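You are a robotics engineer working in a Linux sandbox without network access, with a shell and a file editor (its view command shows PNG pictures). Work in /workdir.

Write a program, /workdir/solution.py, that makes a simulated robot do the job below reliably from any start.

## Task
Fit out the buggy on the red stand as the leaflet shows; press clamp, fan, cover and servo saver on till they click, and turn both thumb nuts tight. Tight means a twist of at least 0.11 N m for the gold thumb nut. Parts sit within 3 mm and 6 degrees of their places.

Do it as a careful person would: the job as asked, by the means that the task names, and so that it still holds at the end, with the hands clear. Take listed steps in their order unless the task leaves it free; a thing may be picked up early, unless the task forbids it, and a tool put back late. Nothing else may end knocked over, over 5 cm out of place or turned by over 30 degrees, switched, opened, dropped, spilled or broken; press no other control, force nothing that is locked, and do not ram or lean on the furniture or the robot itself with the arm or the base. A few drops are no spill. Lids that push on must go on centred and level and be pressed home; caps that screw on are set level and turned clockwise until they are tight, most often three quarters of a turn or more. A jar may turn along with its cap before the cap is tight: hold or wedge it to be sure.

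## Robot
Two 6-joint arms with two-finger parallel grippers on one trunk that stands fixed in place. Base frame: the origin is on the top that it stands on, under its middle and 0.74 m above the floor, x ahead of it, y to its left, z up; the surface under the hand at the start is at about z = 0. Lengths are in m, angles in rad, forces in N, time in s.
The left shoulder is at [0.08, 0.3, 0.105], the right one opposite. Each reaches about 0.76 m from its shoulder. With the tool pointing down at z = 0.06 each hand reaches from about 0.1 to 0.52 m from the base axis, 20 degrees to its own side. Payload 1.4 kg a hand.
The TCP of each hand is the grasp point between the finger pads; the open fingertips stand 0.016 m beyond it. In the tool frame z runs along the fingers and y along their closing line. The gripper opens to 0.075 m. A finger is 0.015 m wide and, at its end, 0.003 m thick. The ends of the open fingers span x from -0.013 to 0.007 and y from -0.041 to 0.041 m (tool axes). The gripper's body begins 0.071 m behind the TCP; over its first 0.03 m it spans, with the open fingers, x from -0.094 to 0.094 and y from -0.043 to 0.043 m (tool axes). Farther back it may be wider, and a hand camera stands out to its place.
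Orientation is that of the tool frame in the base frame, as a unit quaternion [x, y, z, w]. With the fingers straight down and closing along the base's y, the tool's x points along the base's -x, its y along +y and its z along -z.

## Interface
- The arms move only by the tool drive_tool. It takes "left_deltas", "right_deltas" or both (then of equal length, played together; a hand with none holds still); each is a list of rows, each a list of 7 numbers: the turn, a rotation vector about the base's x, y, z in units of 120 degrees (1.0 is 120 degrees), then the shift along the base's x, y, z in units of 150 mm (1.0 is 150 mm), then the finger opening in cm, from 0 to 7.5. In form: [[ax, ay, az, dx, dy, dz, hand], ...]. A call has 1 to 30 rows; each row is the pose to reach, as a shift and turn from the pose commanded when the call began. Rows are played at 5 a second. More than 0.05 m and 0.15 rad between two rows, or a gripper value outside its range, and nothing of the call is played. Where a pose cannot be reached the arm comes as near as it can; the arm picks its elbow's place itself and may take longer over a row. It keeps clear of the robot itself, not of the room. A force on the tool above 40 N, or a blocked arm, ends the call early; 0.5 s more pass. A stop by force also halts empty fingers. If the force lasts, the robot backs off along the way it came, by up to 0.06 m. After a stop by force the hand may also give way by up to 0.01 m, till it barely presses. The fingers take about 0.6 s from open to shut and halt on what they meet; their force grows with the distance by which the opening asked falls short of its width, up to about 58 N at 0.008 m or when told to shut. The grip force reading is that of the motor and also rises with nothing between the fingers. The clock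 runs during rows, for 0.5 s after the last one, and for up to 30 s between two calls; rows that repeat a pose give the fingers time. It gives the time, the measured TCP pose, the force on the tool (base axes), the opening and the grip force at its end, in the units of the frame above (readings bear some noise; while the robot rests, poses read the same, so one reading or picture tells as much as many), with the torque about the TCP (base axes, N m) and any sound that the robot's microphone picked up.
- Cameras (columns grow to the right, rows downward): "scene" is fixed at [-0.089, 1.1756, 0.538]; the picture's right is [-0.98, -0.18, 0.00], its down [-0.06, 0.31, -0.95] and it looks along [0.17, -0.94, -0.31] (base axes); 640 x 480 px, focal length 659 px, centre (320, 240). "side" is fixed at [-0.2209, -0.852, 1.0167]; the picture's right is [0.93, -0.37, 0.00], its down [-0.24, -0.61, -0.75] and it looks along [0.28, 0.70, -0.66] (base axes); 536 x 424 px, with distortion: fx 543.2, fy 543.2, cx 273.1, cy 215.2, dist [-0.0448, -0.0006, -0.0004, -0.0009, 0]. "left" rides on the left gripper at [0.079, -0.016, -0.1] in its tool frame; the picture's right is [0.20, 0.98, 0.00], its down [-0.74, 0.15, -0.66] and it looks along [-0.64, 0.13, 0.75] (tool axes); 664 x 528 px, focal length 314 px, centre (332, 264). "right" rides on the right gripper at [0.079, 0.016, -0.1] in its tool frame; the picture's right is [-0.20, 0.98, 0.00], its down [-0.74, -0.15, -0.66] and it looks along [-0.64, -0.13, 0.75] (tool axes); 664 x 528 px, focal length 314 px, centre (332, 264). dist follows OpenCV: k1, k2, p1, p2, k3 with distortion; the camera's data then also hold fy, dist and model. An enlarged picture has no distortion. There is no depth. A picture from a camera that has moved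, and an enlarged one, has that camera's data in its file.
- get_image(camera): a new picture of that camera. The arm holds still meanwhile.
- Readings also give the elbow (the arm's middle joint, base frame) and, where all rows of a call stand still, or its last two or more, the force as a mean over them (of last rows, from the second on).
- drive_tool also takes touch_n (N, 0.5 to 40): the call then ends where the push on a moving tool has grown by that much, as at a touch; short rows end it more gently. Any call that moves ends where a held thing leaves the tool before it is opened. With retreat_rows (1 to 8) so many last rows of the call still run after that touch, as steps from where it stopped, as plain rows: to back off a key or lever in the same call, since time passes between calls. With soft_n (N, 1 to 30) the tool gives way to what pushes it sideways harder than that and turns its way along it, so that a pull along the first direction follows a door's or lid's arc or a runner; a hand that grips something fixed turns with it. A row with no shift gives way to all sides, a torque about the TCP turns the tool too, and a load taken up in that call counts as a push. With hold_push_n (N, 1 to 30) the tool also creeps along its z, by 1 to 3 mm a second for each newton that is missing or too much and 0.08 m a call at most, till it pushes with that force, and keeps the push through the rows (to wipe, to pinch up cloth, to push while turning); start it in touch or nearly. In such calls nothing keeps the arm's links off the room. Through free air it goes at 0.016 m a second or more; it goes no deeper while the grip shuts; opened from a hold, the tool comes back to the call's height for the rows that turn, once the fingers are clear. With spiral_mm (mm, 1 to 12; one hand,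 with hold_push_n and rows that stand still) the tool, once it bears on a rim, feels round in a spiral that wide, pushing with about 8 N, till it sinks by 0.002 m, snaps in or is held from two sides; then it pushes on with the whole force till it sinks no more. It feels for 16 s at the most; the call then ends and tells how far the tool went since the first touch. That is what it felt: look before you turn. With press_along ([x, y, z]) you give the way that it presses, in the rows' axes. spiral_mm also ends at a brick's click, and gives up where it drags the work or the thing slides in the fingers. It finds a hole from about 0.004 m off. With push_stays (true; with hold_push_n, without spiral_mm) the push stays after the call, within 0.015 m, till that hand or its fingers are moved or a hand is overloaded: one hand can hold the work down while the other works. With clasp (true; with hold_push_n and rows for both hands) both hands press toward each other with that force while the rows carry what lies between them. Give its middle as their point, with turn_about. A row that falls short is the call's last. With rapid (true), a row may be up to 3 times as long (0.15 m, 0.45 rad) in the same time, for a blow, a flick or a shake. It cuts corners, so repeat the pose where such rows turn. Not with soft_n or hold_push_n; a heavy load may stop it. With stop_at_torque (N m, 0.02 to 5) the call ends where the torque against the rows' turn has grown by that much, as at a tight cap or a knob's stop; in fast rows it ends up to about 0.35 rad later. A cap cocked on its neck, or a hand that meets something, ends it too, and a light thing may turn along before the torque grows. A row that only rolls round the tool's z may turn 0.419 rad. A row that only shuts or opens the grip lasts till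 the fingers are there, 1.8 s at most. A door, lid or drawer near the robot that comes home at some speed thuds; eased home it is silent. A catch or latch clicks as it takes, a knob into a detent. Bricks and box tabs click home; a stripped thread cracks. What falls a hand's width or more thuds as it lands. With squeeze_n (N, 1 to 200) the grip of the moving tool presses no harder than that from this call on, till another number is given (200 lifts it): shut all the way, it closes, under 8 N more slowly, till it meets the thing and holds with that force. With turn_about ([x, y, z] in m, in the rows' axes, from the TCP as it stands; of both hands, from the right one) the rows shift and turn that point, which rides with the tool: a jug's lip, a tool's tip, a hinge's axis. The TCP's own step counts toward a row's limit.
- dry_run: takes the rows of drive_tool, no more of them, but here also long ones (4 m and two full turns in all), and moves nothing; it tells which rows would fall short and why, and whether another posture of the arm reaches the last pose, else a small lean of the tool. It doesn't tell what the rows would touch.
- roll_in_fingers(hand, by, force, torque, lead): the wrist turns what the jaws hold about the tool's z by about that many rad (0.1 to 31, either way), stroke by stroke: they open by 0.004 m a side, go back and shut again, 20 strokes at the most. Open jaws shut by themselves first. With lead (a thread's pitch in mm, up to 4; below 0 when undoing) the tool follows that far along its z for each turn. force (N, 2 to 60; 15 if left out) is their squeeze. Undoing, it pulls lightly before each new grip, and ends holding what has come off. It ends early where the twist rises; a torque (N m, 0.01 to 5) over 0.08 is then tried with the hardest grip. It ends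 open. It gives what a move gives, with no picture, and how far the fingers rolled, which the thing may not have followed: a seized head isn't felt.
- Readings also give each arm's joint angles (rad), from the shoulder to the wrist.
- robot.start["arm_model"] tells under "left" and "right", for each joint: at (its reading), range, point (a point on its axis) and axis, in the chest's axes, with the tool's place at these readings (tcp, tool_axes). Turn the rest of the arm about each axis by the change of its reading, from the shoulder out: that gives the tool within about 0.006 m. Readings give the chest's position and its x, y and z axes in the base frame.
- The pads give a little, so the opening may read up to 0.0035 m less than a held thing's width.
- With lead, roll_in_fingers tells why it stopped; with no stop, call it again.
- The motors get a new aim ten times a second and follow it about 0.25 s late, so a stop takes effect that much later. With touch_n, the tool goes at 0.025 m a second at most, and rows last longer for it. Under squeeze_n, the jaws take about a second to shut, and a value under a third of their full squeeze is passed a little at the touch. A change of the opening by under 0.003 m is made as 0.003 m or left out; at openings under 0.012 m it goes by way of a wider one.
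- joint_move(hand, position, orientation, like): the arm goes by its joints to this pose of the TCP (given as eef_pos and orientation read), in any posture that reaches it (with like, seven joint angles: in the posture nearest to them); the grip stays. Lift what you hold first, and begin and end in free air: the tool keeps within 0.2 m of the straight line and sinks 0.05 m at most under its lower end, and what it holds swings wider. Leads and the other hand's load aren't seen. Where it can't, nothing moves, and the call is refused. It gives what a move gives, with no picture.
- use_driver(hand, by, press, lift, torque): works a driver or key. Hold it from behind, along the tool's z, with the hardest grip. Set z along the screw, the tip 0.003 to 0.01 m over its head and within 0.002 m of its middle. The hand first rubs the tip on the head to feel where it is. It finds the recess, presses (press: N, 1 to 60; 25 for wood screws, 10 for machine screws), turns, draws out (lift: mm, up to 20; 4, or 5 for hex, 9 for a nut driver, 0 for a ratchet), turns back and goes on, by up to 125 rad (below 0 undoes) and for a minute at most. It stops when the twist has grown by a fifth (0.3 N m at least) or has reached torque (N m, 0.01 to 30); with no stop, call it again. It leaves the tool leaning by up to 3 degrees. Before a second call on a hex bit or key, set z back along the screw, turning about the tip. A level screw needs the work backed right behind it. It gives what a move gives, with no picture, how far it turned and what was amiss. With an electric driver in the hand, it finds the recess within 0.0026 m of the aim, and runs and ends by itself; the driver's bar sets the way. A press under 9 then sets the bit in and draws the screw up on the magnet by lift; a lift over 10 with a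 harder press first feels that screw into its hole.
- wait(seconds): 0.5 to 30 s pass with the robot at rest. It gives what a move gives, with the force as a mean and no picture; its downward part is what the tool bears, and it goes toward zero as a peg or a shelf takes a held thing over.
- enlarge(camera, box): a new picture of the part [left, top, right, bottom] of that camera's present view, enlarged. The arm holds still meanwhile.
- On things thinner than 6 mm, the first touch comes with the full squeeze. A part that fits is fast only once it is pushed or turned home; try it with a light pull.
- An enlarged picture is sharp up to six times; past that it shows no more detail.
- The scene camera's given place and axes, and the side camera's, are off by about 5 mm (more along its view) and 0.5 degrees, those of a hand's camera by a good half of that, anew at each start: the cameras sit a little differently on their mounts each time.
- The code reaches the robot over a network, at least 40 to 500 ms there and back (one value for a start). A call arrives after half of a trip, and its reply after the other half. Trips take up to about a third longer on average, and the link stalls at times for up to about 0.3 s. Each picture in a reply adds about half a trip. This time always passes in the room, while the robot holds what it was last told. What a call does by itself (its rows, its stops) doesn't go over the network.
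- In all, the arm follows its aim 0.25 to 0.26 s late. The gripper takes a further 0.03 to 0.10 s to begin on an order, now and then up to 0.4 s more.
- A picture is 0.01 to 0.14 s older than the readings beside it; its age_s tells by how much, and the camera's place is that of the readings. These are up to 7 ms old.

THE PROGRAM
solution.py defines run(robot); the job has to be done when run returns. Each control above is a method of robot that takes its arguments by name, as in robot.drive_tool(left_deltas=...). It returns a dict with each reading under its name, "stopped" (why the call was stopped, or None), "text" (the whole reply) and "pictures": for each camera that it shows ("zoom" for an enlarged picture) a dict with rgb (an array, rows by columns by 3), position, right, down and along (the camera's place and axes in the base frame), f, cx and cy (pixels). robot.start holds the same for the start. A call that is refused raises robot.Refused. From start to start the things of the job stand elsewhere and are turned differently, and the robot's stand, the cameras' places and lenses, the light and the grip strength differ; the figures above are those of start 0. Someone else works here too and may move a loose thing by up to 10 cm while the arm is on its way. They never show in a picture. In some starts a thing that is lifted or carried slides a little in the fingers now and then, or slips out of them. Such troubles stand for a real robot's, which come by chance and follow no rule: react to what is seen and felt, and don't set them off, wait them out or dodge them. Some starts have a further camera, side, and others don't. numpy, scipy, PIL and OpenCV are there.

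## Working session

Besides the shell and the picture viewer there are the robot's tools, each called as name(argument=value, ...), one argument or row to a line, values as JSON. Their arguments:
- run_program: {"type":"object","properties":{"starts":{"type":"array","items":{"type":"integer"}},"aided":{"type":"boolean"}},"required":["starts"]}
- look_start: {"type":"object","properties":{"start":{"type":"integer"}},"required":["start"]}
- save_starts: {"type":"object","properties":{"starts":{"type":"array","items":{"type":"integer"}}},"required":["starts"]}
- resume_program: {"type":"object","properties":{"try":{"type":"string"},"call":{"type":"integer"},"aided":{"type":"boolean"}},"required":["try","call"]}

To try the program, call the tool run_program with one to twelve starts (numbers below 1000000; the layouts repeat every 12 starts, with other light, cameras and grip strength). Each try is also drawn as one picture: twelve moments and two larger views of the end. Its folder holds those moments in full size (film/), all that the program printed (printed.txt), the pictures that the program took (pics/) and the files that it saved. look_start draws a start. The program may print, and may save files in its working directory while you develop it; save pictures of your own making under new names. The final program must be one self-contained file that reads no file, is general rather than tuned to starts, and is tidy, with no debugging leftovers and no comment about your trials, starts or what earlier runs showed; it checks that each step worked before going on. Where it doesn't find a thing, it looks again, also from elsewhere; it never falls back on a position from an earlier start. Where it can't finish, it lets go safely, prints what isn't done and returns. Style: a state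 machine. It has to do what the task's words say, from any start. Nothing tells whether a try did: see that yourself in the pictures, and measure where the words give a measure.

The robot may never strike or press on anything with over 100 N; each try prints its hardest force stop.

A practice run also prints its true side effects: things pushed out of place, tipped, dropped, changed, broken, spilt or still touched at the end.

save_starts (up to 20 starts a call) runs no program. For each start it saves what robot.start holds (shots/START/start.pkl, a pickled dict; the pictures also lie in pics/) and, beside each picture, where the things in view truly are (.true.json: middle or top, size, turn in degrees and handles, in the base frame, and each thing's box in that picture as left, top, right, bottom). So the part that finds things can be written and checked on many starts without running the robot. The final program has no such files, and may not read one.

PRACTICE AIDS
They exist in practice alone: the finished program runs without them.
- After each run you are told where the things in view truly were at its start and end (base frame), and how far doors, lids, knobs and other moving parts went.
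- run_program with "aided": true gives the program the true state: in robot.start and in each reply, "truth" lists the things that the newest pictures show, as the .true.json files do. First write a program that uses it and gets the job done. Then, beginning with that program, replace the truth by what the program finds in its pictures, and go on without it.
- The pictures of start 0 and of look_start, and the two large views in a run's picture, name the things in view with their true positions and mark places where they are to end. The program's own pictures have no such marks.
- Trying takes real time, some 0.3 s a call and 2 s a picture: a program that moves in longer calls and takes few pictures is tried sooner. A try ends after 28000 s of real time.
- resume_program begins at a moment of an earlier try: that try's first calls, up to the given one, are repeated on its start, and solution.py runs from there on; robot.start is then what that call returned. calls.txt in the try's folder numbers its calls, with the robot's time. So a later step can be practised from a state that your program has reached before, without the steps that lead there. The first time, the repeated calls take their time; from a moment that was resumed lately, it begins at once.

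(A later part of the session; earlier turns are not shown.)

View /workdir/pics/m_scene0.png

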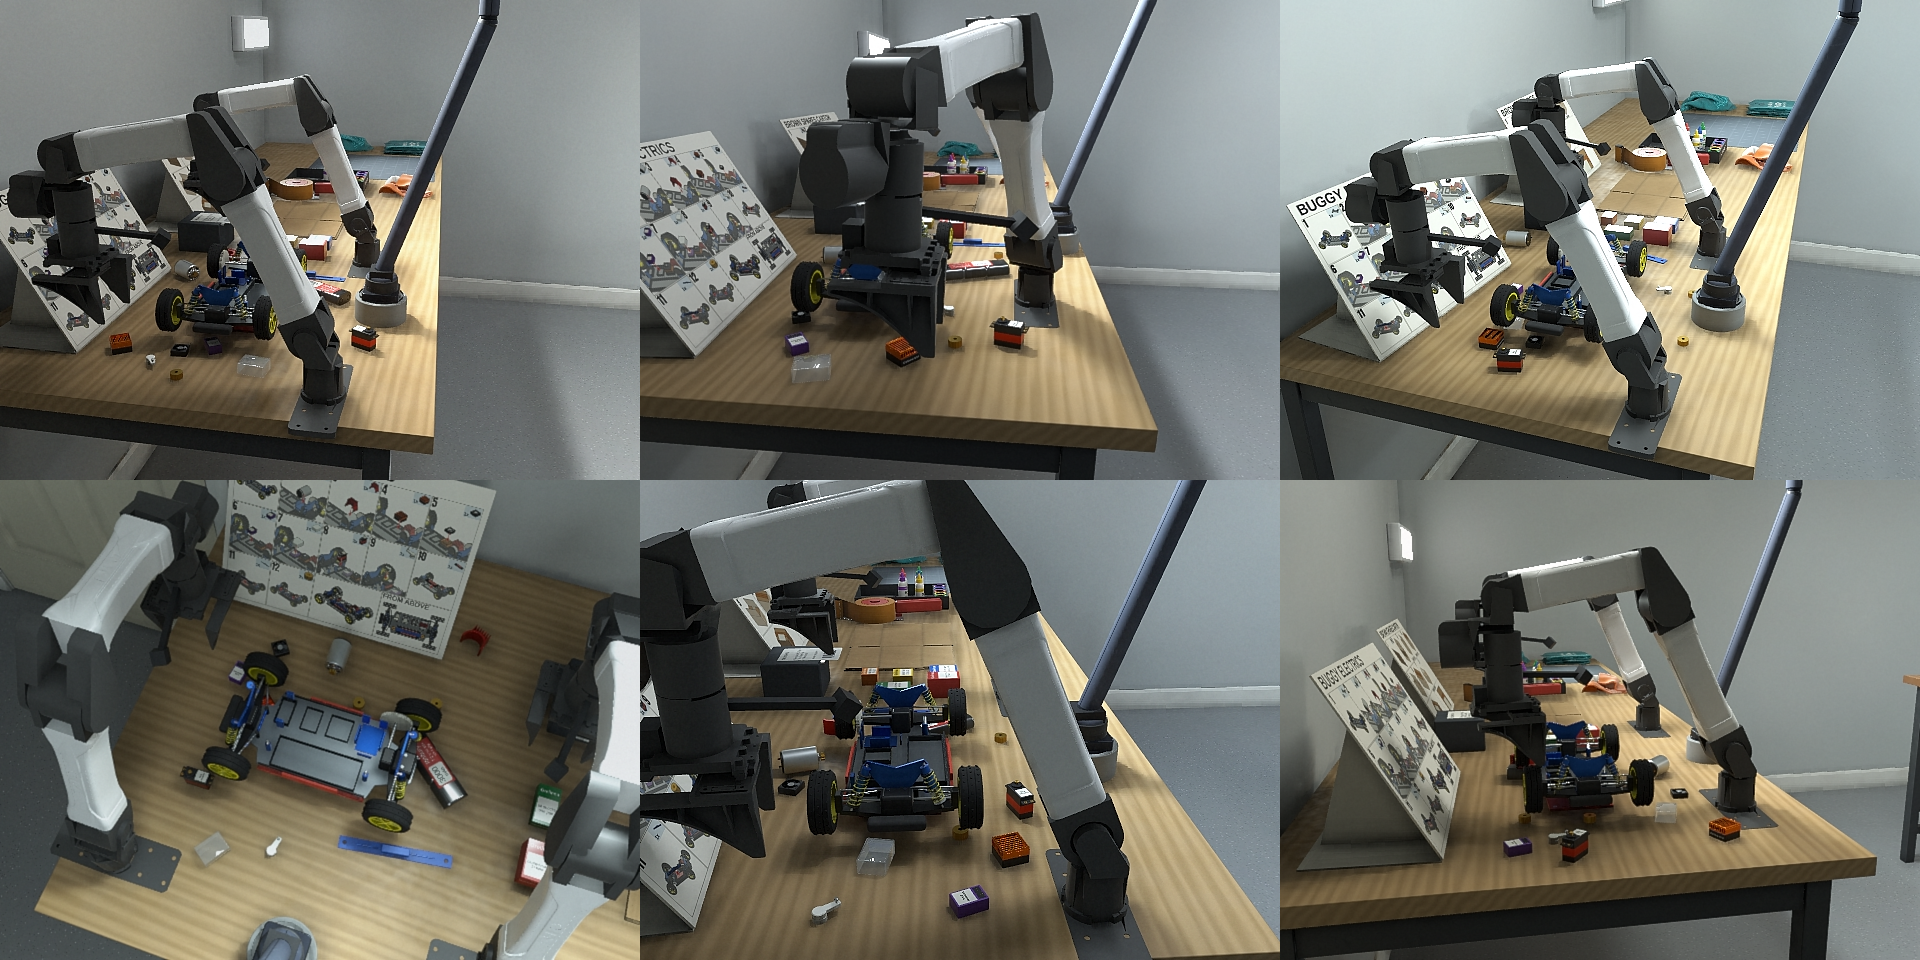

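View /workdir/pics/m_side0.png

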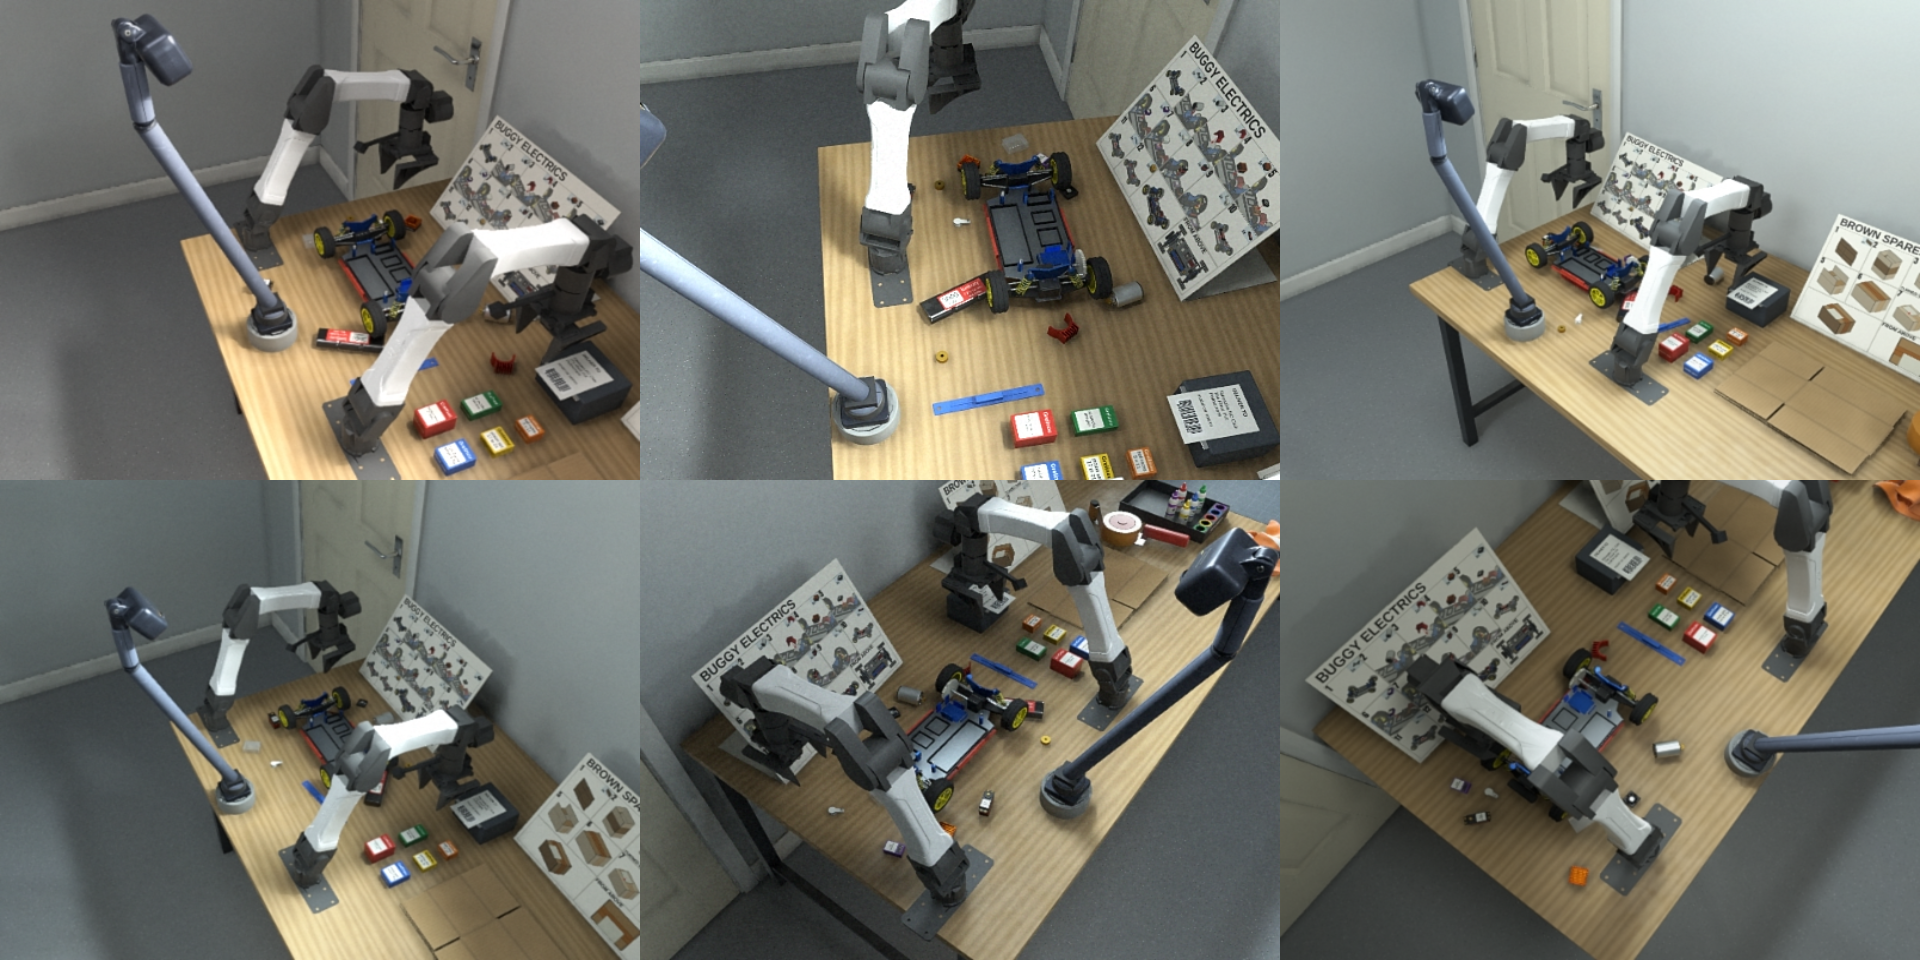

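```bash
cd /workdir; cat > solution.py <<'EOF'
import pickle, time, os, sys
def run(robot):
    print(os.getcwd(), sys.version, os.cpu_count(), [a for a in dir(robot) if not a.startswith('_')])
    for box in [(215,0,375,120),(345,0,505,120),(215,60,375,180),(345,70,505,190),(180,150,460,360)]:
        t=time.time()
        r=robot.enlarge(camera='scene', box=list(box))
        print(time.time()-t, r['text'], r.keys(), {k:(v.shape if k=='rgb' else v) for k,v in r['pictures']['zoom'].items()})
    r=robot.drive_tool(left_deltas=[[0,0,0,0,0,0.2,7.5]])
    print(r['text'], r.keys(), r['pictures'].keys())
    r=robot.get_image(camera='left')
    print(r['text'], r.keys(), r['pictures'].keys())
    r=robot.dry_run(left_deltas=[[0,0,0,3,0,0.2,7.5]])
    print(r)
EOF
```

```text
(no output)
```

run_program(
  starts=[3],
  aided=true,
)

```text
start 3: the program ran to its end; ended at 2 s after 8 calls; force stops 0; side effects: none; picture: runs/002_start3/film.png
truly, at the start (base frame, m): silver buggy motor middle [0.49, 0.076, 0.018], turned -179.0 degrees; orange speed controller middle [0.362, 0.163, 0.012], turned -133.0 degrees; purple receiver middle [0.412, 0.23, 0.008], turned -97.0 degrees; red banded servo middle [0.209, 0.221, 0.021], turned -179.0 degrees; long stick pack middle [0.348, -0.134, 0.012], turned 48.0 degrees; blue battery strap middle [0.199, -0.113, 0.007], turned 98.0 degrees; red finned motor clamp middle [0.606, -0.146, 0.013], turned 64.0 degrees; black cooling fan middle [0.482, 0.179, 0.006], turned -144.0 degrees; clear receiver cover middle [0.111, 0.157, 0.01], turned 55.0 degrees; white servo saver middle [0.146, 0.067, 0.006], turned 165.0 degrees; gold thumb nut middle [0.423, 0.015, 0.006], turned 0.0 degrees; gold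 thumb nut middle [0.463, -0.11, 0.006], turned -52.0 degrees; boxed shocks middle [0.342, -0.32, 0.011], turned -90.0 degrees; club address label middle [0.5, -0.358, 0.075], turned -90.0 degrees; front right buggy wheel middle [0.407, 0.175, 0.062], turned to -0.0 degrees (shut 0.0, open 360.0); boxed bearings middle [0.392, -0.398, 0.012], turned -90.0 degrees
truly, at the end (base frame, m): silver buggy motor middle [0.49, 0.076, 0.018], turned -179.0 degrees; orange speed controller middle [0.362, 0.163, 0.012], turned -133.0 degrees; purple receiver middle [0.412, 0.23, 0.008], turned -97.0 degrees; red banded servo middle [0.209, 0.221, 0.021], turned -179.0 degrees; long stick pack middle [0.348, -0.134, 0.012], turned 48.0 degrees; blue battery strap middle [0.199, -0.113, 0.007], turned 98.0 degrees; red finned motor clamp middle [0.606, -0.146, 0.013], turned 64.0 degrees; black cooling fan middle [0.482, 0.179, 0.006], turned -144.0 degrees; clear receiver cover middle [0.111, 0.157, 0.01], turned 55.0 degrees; white servo saver middle [0.146, 0.067, 0.006], turned 165.0 degrees; gold thumb nut middle [0.423, 0.015, 0.006], turned 0.0 degrees; gold thumb nut middle [0.463, -0.11, 0.006], turned -52.0 degrees; boxed shocks middle [0.342, -0.32, 0.011], turned -90.0 degrees; club address label middle [0.5, -0.358, 0.075], turned -90.0 degrees; front right buggy wheel middle [0.407, 0.175, 0.062], turned to -0.0 degrees (shut 0.0, open 360.0); boxed bearings middle [0.392, -0.398, 0.012], turned -90.0 degrees
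truly, parts that move: front right buggy wheel turns from 0 (shut) to 360 (open) degrees: -0 at the start, -0 to -0 on the way, -0 at the end
t by 0.452 m and 0.0 rad; no clear posture reaches the last pose from here)', 'truth': [{'name': 'silver buggy motor', 'centre': [0.49, 0.076, 0.018], 'size': [0.064, 0.036, 0.036], 'yaw': -179.0, 'tilt': 0, 'foot_top_z': [0.0, 0.036]}, {'name': 'orange speed controller', 'centre': [0.362, 0.163, 0.012], 'size': [0.034, 0.034, 0.023], 'yaw': -133.0, 'tilt': 0, 'foot_top_z': [0.0, 0.023]}, {'name': 'purple receiver', 'centre': [0.412, 0.23, 0.008], 'size': [0.024, 0.036, 0.016], 'yaw': -97.0, 'tilt': 0, 'foot_top_z': [0.0, 0.016]}, {'name': 'red banded servo', 'centre': [0.209, 0.221, 0.021], 'size': [0.02, 0.054, 0.042], 'yaw': -179.0, 'tilt': 0, 'foot_top_z': [0.0, 0.042]}, {'name': 'long stick pack', 'centre': [0.348, -0.134, 0.012], 'size': [0.135, 0.047, 0.024], 'yaw': 48.0, 'tilt': 0, 'foot_top_z': [0.0, 0.024]}, {'name': 'blue battery strap', 'centre': [0.199, -0.113, 0.007], 'size': [0.178, 0.02, 0.014], 'yaw': 98.0, 'tilt': 0, 'foot_top_z': [0.0, 0.014]}, {'name': 'red finned motor clamp', 'centre': [0.606, -0.146, 0.013], 'size': [0.044, 0.026, 0.034], 'yaw': 64.0, 'tilt': 90, 'foot_top_z': [0.0, 0.026]}, {'name': 'black cooling fan', 'centre': [0.482, 0.179, 0.006], 'size': [0.028, 0.028, 0.011], 'yaw': -144.0, 'tilt': 0, 'foot_top_z': [0.0, 0.011]}, {'name': 'clear receiver cover', 'centre': [0.111, 0.157, 0.01], 'size': [0.034, 0.046, 0.019], 'yaw': 55.0, 'tilt': 0, 'foot_top_z': [0.0, 0.019]}, {'name': 'white servo saver', 'centre': [0.146, 0.067, 0.006], 'size': [0.032, 0.015, 0.012], 'yaw': 165.0, 'tilt': 0, 'foot_top_z': [0.0, 0.012]}, {'name': 'gold thumb nut', 'centre': [0.423, 0.015, 0.006], 'size': [0.02, 0.02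, 0.012], 'yaw': 0.0, 'tilt': 0, 'foot_top_z': [0.0, 0.012]}, {'name': 'gold thumb nut', 'centre': [0.463, -0.11, 0.006], 'size': [0.02, 0.02, 0.012], 'yaw': -52.0, 'tilt': 0, 'foot_top_z': [0.0, 0.012]}, {'name': 'boxed shocks', 'centre': [0.342, -0.32, 0.011], 'size': [0.036, 0.066, 0.022], 'yaw': -90.0, 'tilt': 0, 'foot_top_z': [0.0, 0.022]}, {'name': 'club address label', 'centre': [0.5, -0.358, 0.075], 'size': [0.076, 0.114, 0.0], 'yaw': -90.0, 'tilt': 0, 'foot_top_z': [0.075, 0.076]}, {'name': 'front right buggy wheel', 'centre': [0.407, 0.175, 0.062], 'moves': 'turns', 'axis': [1.0, 0.0, 0.0], 'pivot': [0.407, 0.175, 0.062], 'now': -0.0, 'shut_open': [0.0, 360.0]}, {'name': 'boxed bearings', 'centre': [0.392, -0.398, 0.012], 'size': [0.04, 0.032, 0.024], 'yaw': -90.0, 'tilt': 0, 'foot_top_z': [0.0, 0.024]}], 'pictures': {}}
```

look_start(
  start=3,
)

```text
clock: 0.0
left_eef_pos: [0.396, 0.2945, 0.1242]
left_orientation: [-0.002, 1.0, -0.006, -0.007]
left_force: [-0.3, 0.0, 1.1]
left_wrist_torque: [-0.01, 0.02, 0.0]
left_opening: 0.075
left_gripper_force: 0.0
left_joint angles: [0.009, 0.44, 0.0, 1.293, 1.424, 1.559, 0.012]
left_elbow: [0.1921, 0.299, 0.3441]
right_eef_pos: [0.3959, -0.2959, 0.1227]
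right_orientation: [-0.01, 1.0, 0.006, -0.015]
right_force: [0.3, 0.1, 0.5]
right_wrist_torque: [-0.02, 0.0, 0.02]
right_opening: 0.075
right_gripper_force: 0.0
right_joint angles: [0.009, 0.454, 0.0, 1.281, 1.436, 1.559, -0.01]
right_elbow: [0.1961, -0.2989, 0.3419]
chest position: [-0.0001, -0.0, 0.1051]
chest axes: [[1.0, 0.0, 0.0], [0.0, 1.0, 0.0], [0.0, 0.0, 1.0]]
pictures: runs/003_start3/pics/000_scene.png, runs/003_start3/pics/000_right.png, runs/003_start3/pics/000_left.png, runs/003_start3/pics/000_side.png
```

```bash
cd /workdir; ls -R runs | head -60; cut -c1-700 runs/002_start3/printed.txt | head -60; cat runs/002_start3/calls.txt
```

```text
runs:
002_start3
003_start3

runs/002_start3:
calls.txt
film
film.png
pics
printed.txt
solution.py

runs/002_start3/film:
00_0s.png
01_0s.png
02_0s.png
03_0s.png
04_0s.png
05_0s.png
06_2s.png
07_2s.png
08_2s.png
09_2s.png
10_2s.png
11_2s.png

runs/002_start3/pics:
000_left.json
000_left.png
000_right.json
000_right.png
000_scene.json
000_scene.png
000_side.json
000_side.png
001_zoom.json
001_zoom.png
002_zoom.json
002_zoom.png
003_zoom.json
003_zoom.png
004_zoom.json
004_zoom.png
005_zoom.json
005_zoom.png
007_left.json
007_left.png

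runs/003_start3:
pics

runs/003_start3/pics:
000_left.json
000_left.png
000_right.json
000_right.png
000_scene.json
000_scene.png
000_side.json
000_side.png
/workdir/runs/002_start3 3.13.15 (main, Aug  5 2026, 12:25:43) [GCC 15.3.0] 2 ['Refused', 'start']
0.3402373790740967 4.00 times; it has an f, cx and cy of its own dict_keys(['stopped', 'text', '4.00 times; it has an f, cx and cy of its own', 'truth', 'pictures']) {'position': array([-0.0537, -0.0733,  1.0354]), 'right': array([ 0.3157, -0.9488,  0.    ]), 'down': array([-0.8689, -0.2891, -0.4017]), 'along': array([ 0.3811,  0.1268, -0.9158]), 'f': 2637.6, 'cx': 420.0, 'cy': 960.0, 'age_s': 0.05, 'rgb': (480, 640, 3)}
0.3669133186340332 4.00 times; it has an f, cx and cy of its own dict_keys(['stopped', 'text', '4.00 times; it has an f, cx and cy of its own', 'truth', 'pictures']) {'position': array([-0.0537, -0.0733,  1.0354]), 'right': array([ 0.3157, -0.9488,  0.    ]), 'down': array([-0.8689, -0.2891, -0.4017]), 'along': array([ 0.3811,  0.1268, -0.9158]), 'f': 2637.6, 'cx': -100.0, 'cy': 960.0, 'age_s': 0.04, 'rgb': (480, 640, 3)}
0.30582118034362793 4.00 times; it has an f, cx and cy of its own dict_keys(['stopped', 'text', '4.00 times; it has an f, cx and cy of its own', 'truth', 'pictures']) {'position': array([-0.0537, -0.0733,  1.0354]), 'right': array([ 0.3157, -0.9488,  0.    ]), 'down': array([-0.8689, -0.2891, -0.4017]), 'along': array([ 0.3811,  0.1268, -0.9158]), 'f': 2637.6, 'cx': 420.0, 'cy': 720.0, 'age_s': 0.031, 'rgb': (480, 640, 3)}
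0.32839298248291016 4.00 times; it has an f, cx and cy of its own dict_keys(['stopped', 'text', '4.00 times; it has an f, cx and cy of its own', 'truth', 'pictures']) {'position': array([-0.0537, -0.0733,  1.0354]), 'right': array([ 0.3157, -0.9488,  0.    ]), 'down': array([-0.8689, -0.2891, -0.4017]), 'along': array([ 0.3811,  0.1268, -0.9158]), 'f': 2637.6, 'cx': -100.0, 'cy': 680.0, 'age_s': 0.044, 'rgb': (480, 640, 3)}
0.3891627788543701 2.29 times; it has an f, cx and cy of its own dict_keys(['stopped', 'text', '2.29 times; it has an f, cx and cy of its own', 'truth', 'pictures']) {'position': array([-0.0537, -0.0733,  1.0354]), 'right': array([ 0.3157, -0.9488,  0.    ]), 'down': array([-0.8689, -0.2891, -0.4017]), 'along': array([ 0.3811,  0.1268, -0.9158]), 'f': 1507.2, 'cx': 320.0, 'cy': 205.7, 'age_s': 0.025, 'rgb': (480, 640, 3)}
clock: 1.8
left_eef_pos: [0.395, 0.2946, 0.1495]
left_orientation: [-0.002, 1.0, -0.006, -0.005]
left_force: [-3.9, -0.2, -1.8]
left_wrist_torque: [-0.04, -0.11, 0.01]
left_opening: 0.075
left_gripper_force: 0.2
left_joint angles: [0.009, 0.443, 0.0, 1.185, 1.522, 1.559, 0.012]
left_elbow: [0.1928, 0.299, 0.3431]
right_eef_pos: [0.3958, -0.2957, 0.1227]
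right_orientation: [-0.01, 1.0, 0.006, -0.015]
right_force: [-0.6, -0.2, -0.2]
right_wrist_torque: [0.01, 0.0, 0.03]
right_opening: 0.075
right_gripper_force: 0.0
right_joint angles: [0.009, 0.454, 0.0, 1.281, 1.438, 1.559, -0.01]
right_elbow: [0.1961, -0.2989, 0.3419]
left joints allow a turn about the tool's z of: [0.0, 0.0]
chest position: [-0.0001, -0.0, 0.1051]
chest axes: [[1.0, 0.0, 0.0], [0.0, 1.0, 0.0], [0.0, 0.0, 1.0]] dict_keys(['stopped', 'text', 'clock', 'left_eef_pos', 'left_orientation', 'left_force', 'left_wrist_torque', 'left_opening', 'left_gripper_force', 'left_joint angles', 'left_elbow', 'right_eef_pos', 'right_orientation', 'right_force', 'right_wrist_torque', 'right_opening', 'right_gripper_force', 'right_joint angles', 'right_elbow', "left joints allow a turn about the tool's z of", 'chest position', 'chest axes', 'truth', 'pictures']) dict_keys([])
taken dict_keys(['stopped', 'text', 'taken', 'truth', 'pictures']) dict_keys(['left'])
{'stopped': None, 'text': 'left hand would fall short: row 1 (row 1: joint 4 at its end (1 is at the shoulder); short by 0.452 m and 0.0 rad; no clear posture reaches the last pose from here)', 'left hand would fall short': 'row 1 (row 1: joint 4 at its end (1 is at the shoulder); short by 0.452 m and 0.0 rad; no clear posture reaches the last pose from here)', 'truth': [{'name': 'silver buggy motor', 'centre': [0.49, 0.076, 0.018], 'size': [0.064, 0.036, 0.036], 'yaw': -179.0, 'tilt': 0, 'foot_top_z': [0.0, 0.036]}, {'name': 'orange speed controller', 'centre': [0.362, 0.163, 0.012], 'size': [0.034, 0.034, 0.023], 'yaw': -133.0, 'tilt': 0, 'foot_top_z': [0.0, 0.023]}, {'name': 'purple recei
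1 0.1 s enlarge
2 0.3 s enlarge
3 0.5 s enlarge
4 0.7 s enlarge
5 0.9 s enlarge
6 1.8 s drive_tool
7 1.9 s get_image
8 2.1 s dry_run
```

View /workdir/runs/002_start3/film.png

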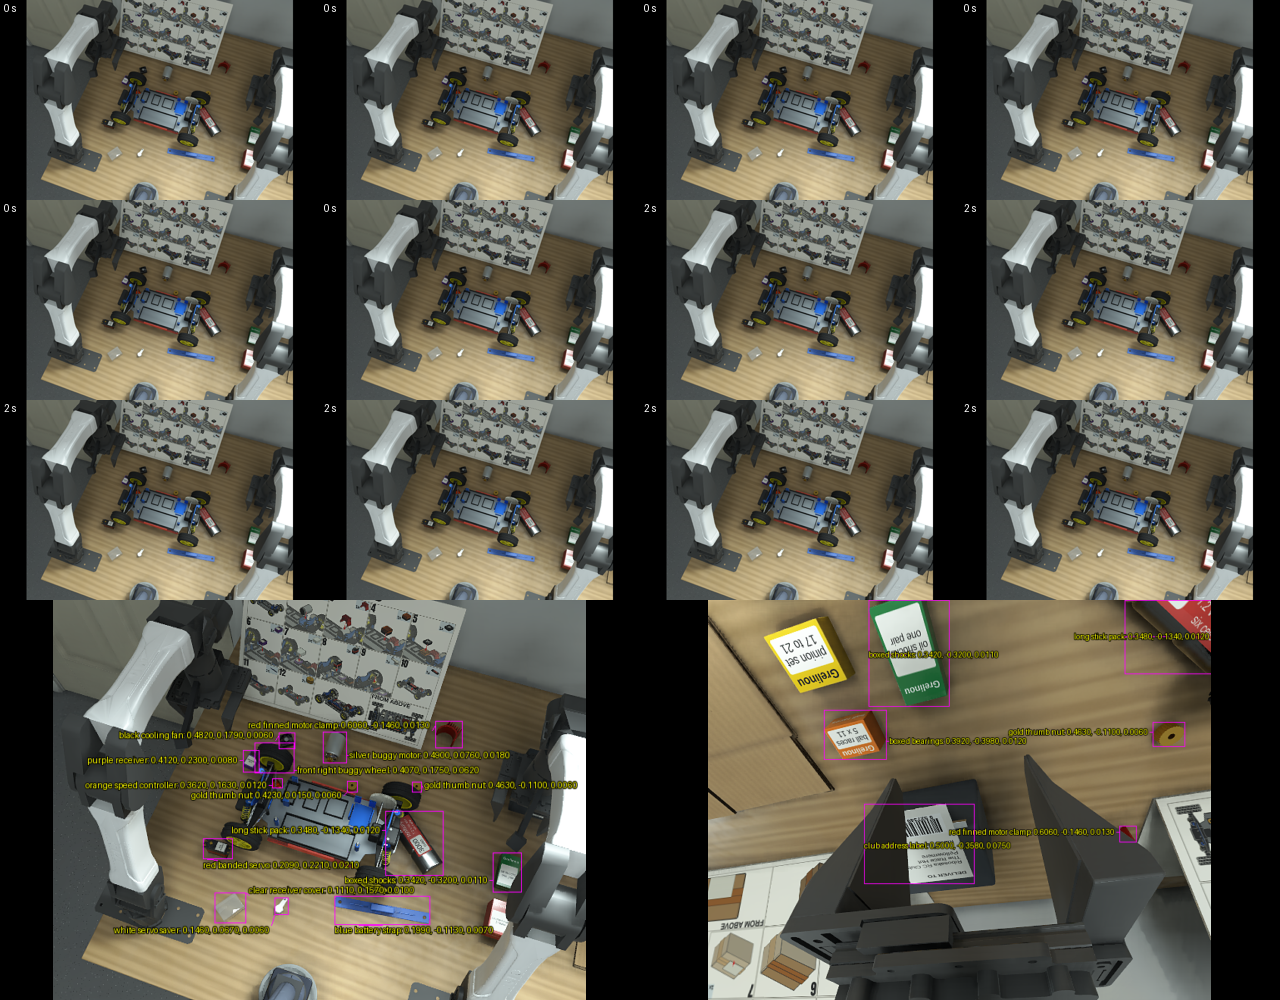

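```bash
cd /workdir; python3 -c "
import cv2,numpy as np
ims=[cv2.imread(f'runs/002_start3/pics/00{i}_zoom.png') for i in range(1,6)]
cv2.imwrite('pics/a.png',np.vstack([np.hstack(ims[:2]),np.hstack(ims[2:4])]))
cv2.imwrite('pics/b.png',cv2.resize(ims[4],None,fx=2,fy=2,interpolation=cv2.INTER_CUBIC))
"
```

```text
(no output)
```

View /workdir/pics/a.png

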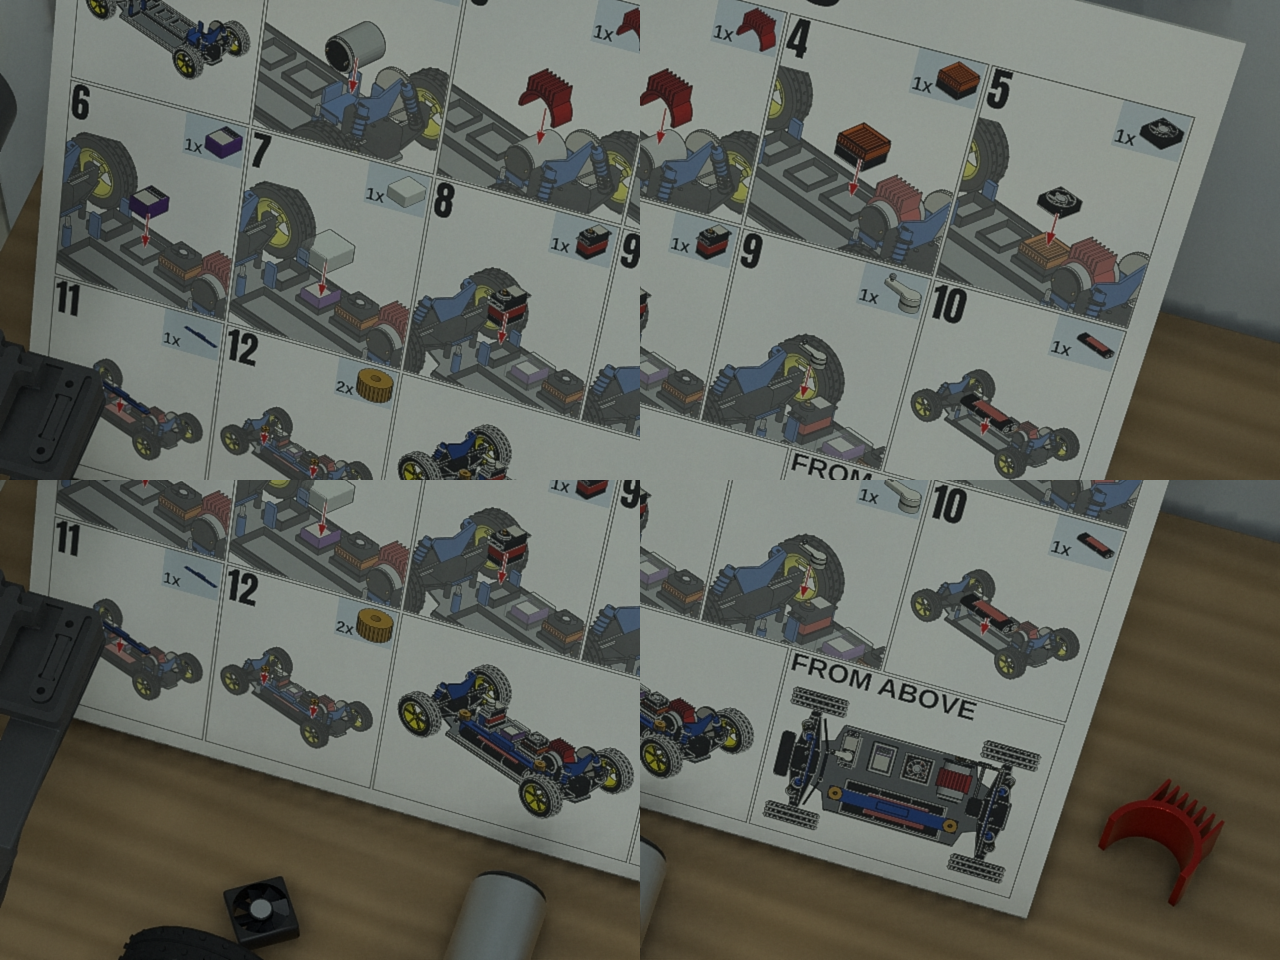

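View /workdir/pics/b.png

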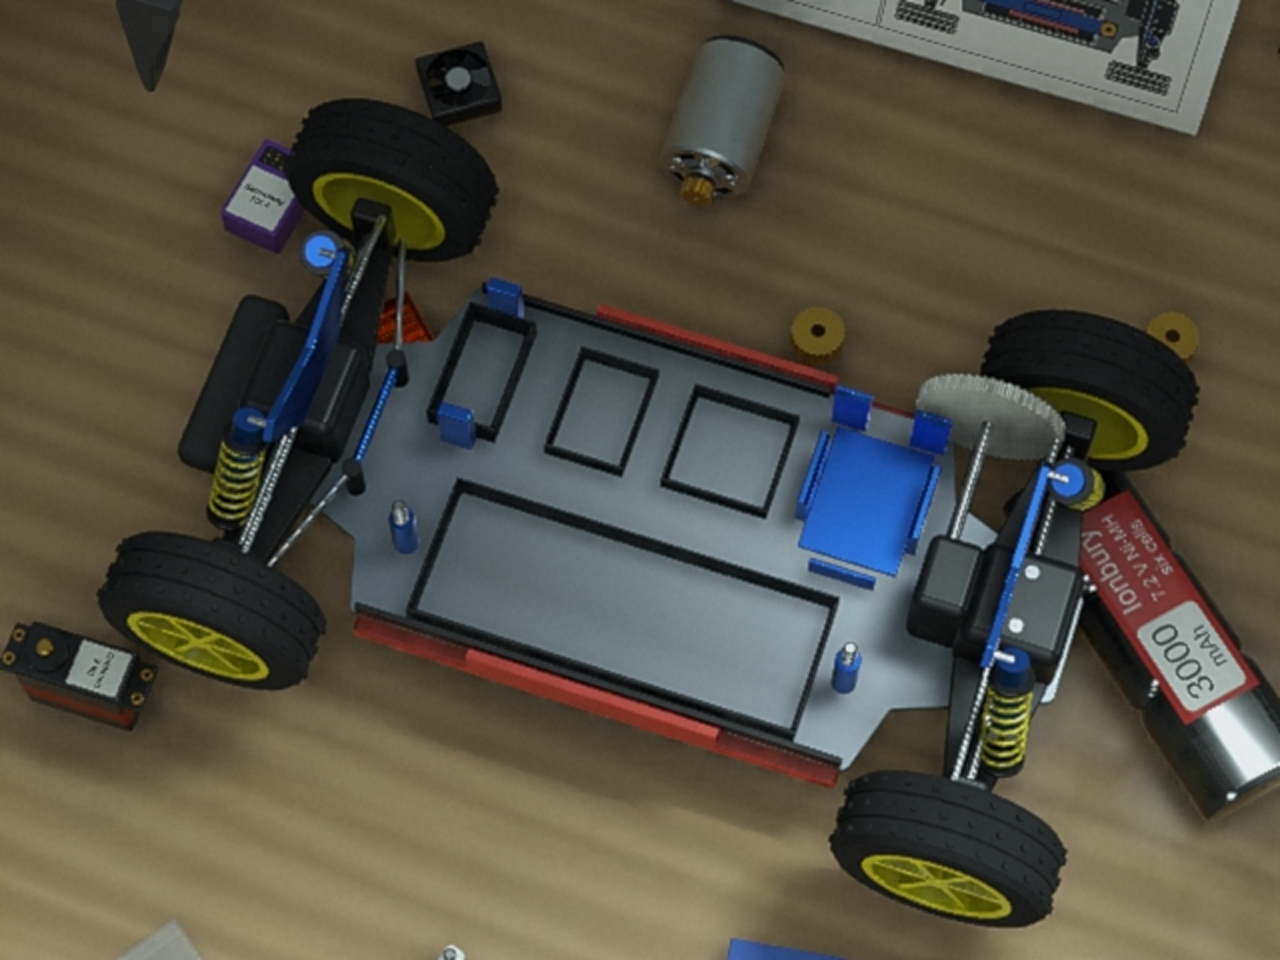

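```bash
cd /workdir; mkdir -p dev; cat > dev/layouts.py <<'EOF'
import json,cv2,numpy as np,glob,os
cols={'silver':(170,170,170),'orange':(0,120,255),'purple':(200,0,130),'red ban':(0,0,180),'long':(60,60,60),'blue':(255,80,0),'red fin':(0,0,255),'black':(0,0,0),'clear':(220,220,120),'white':(200,200,255),'gold':(0,200,230)}
tiles=[]
for i in range(12):
    th=json.load(open(f'shots/{i}/pics/000_scene.true.json'))['things']
    c=None
    for t in th:
        if t['name']=='buggy chassis': c=np.array(t['centre'][:2])
        if t['name']=='front right buggy wheel' and c is None: c=np.array(t['centre'][:2])-[0.087,0.121]
    if c is None: c=np.array([0.32,0.304])
    S=600;im=np.full((440,640,3),255,np.uint8)
    P=lambda x,y:(int(400-y*S),int(410-x*S))
    def rect(cx,cy,sx,sy,yaw,col,t=-1):
        a=np.radians(yaw);R=np.array([[np.cos(a),-np.sin(a)],[np.sin(a),np.cos(a)]])
        pts=np.array([P(*(R@[u*sx/2,v*sy/2]+[cx,cy])) for u,v in[(1,1),(1,-1),(-1,-1),(-1,1)]])
        cv2.fillPoly(im,[pts],col) if t<0 else cv2.polylines(im,[pts],True,col,t)
    for t in th:
        col=[v for k,v in cols.items() if t['name'].startswith(k)]
        if 'size' in t and t['name']!='buggy chassis':
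            s=t['size']
            if t['tilt']==90: s=[s[0],s[2]]
            rect(t['centre'][0],t['centre'][1],s[0],s[1],t['yaw'],col[0] if col else (0,160,0),-1 if col else 1)
    rect(c[0],c[1]-0.004,0.128,0.2,0,(0,0,0),1);rect(c[0],c[1],0.05,0.318,0,(0,0,0),1)
    for sx in(1,-1):
        for y in (0.121,-0.129): rect(c[0]+sx*0.09,c[1]+y,0.028,0.08,0,(0,0,0),1); rect(c[0]+sx*0.045,c[1]+y,0.06,0.02,0,(0,0,0),1)
    for s in(1,-1):
        cv2.circle(im,P(0.06,0.3*s),int(0.04*S),(0,0,0),2);cv2.circle(im,P(0.06,0.3*s),int(0.5*S),(200,200,200),1)
    cv2.putText(im,f'{i} {c.round(3)}',(5,20),0,0.6,(0,0,0),1)
    cv2.rectangle(im,(0,0),(639,439),(0,0,0),1)
    tiles.append(im)
cv2.imwrite('pics/layouts.png',np.vstack([np.hstack(tiles[3*k:3*k+3]) for k in range(4)]))
EOF
python3 dev/layouts.py
```

```text
(no output)
```

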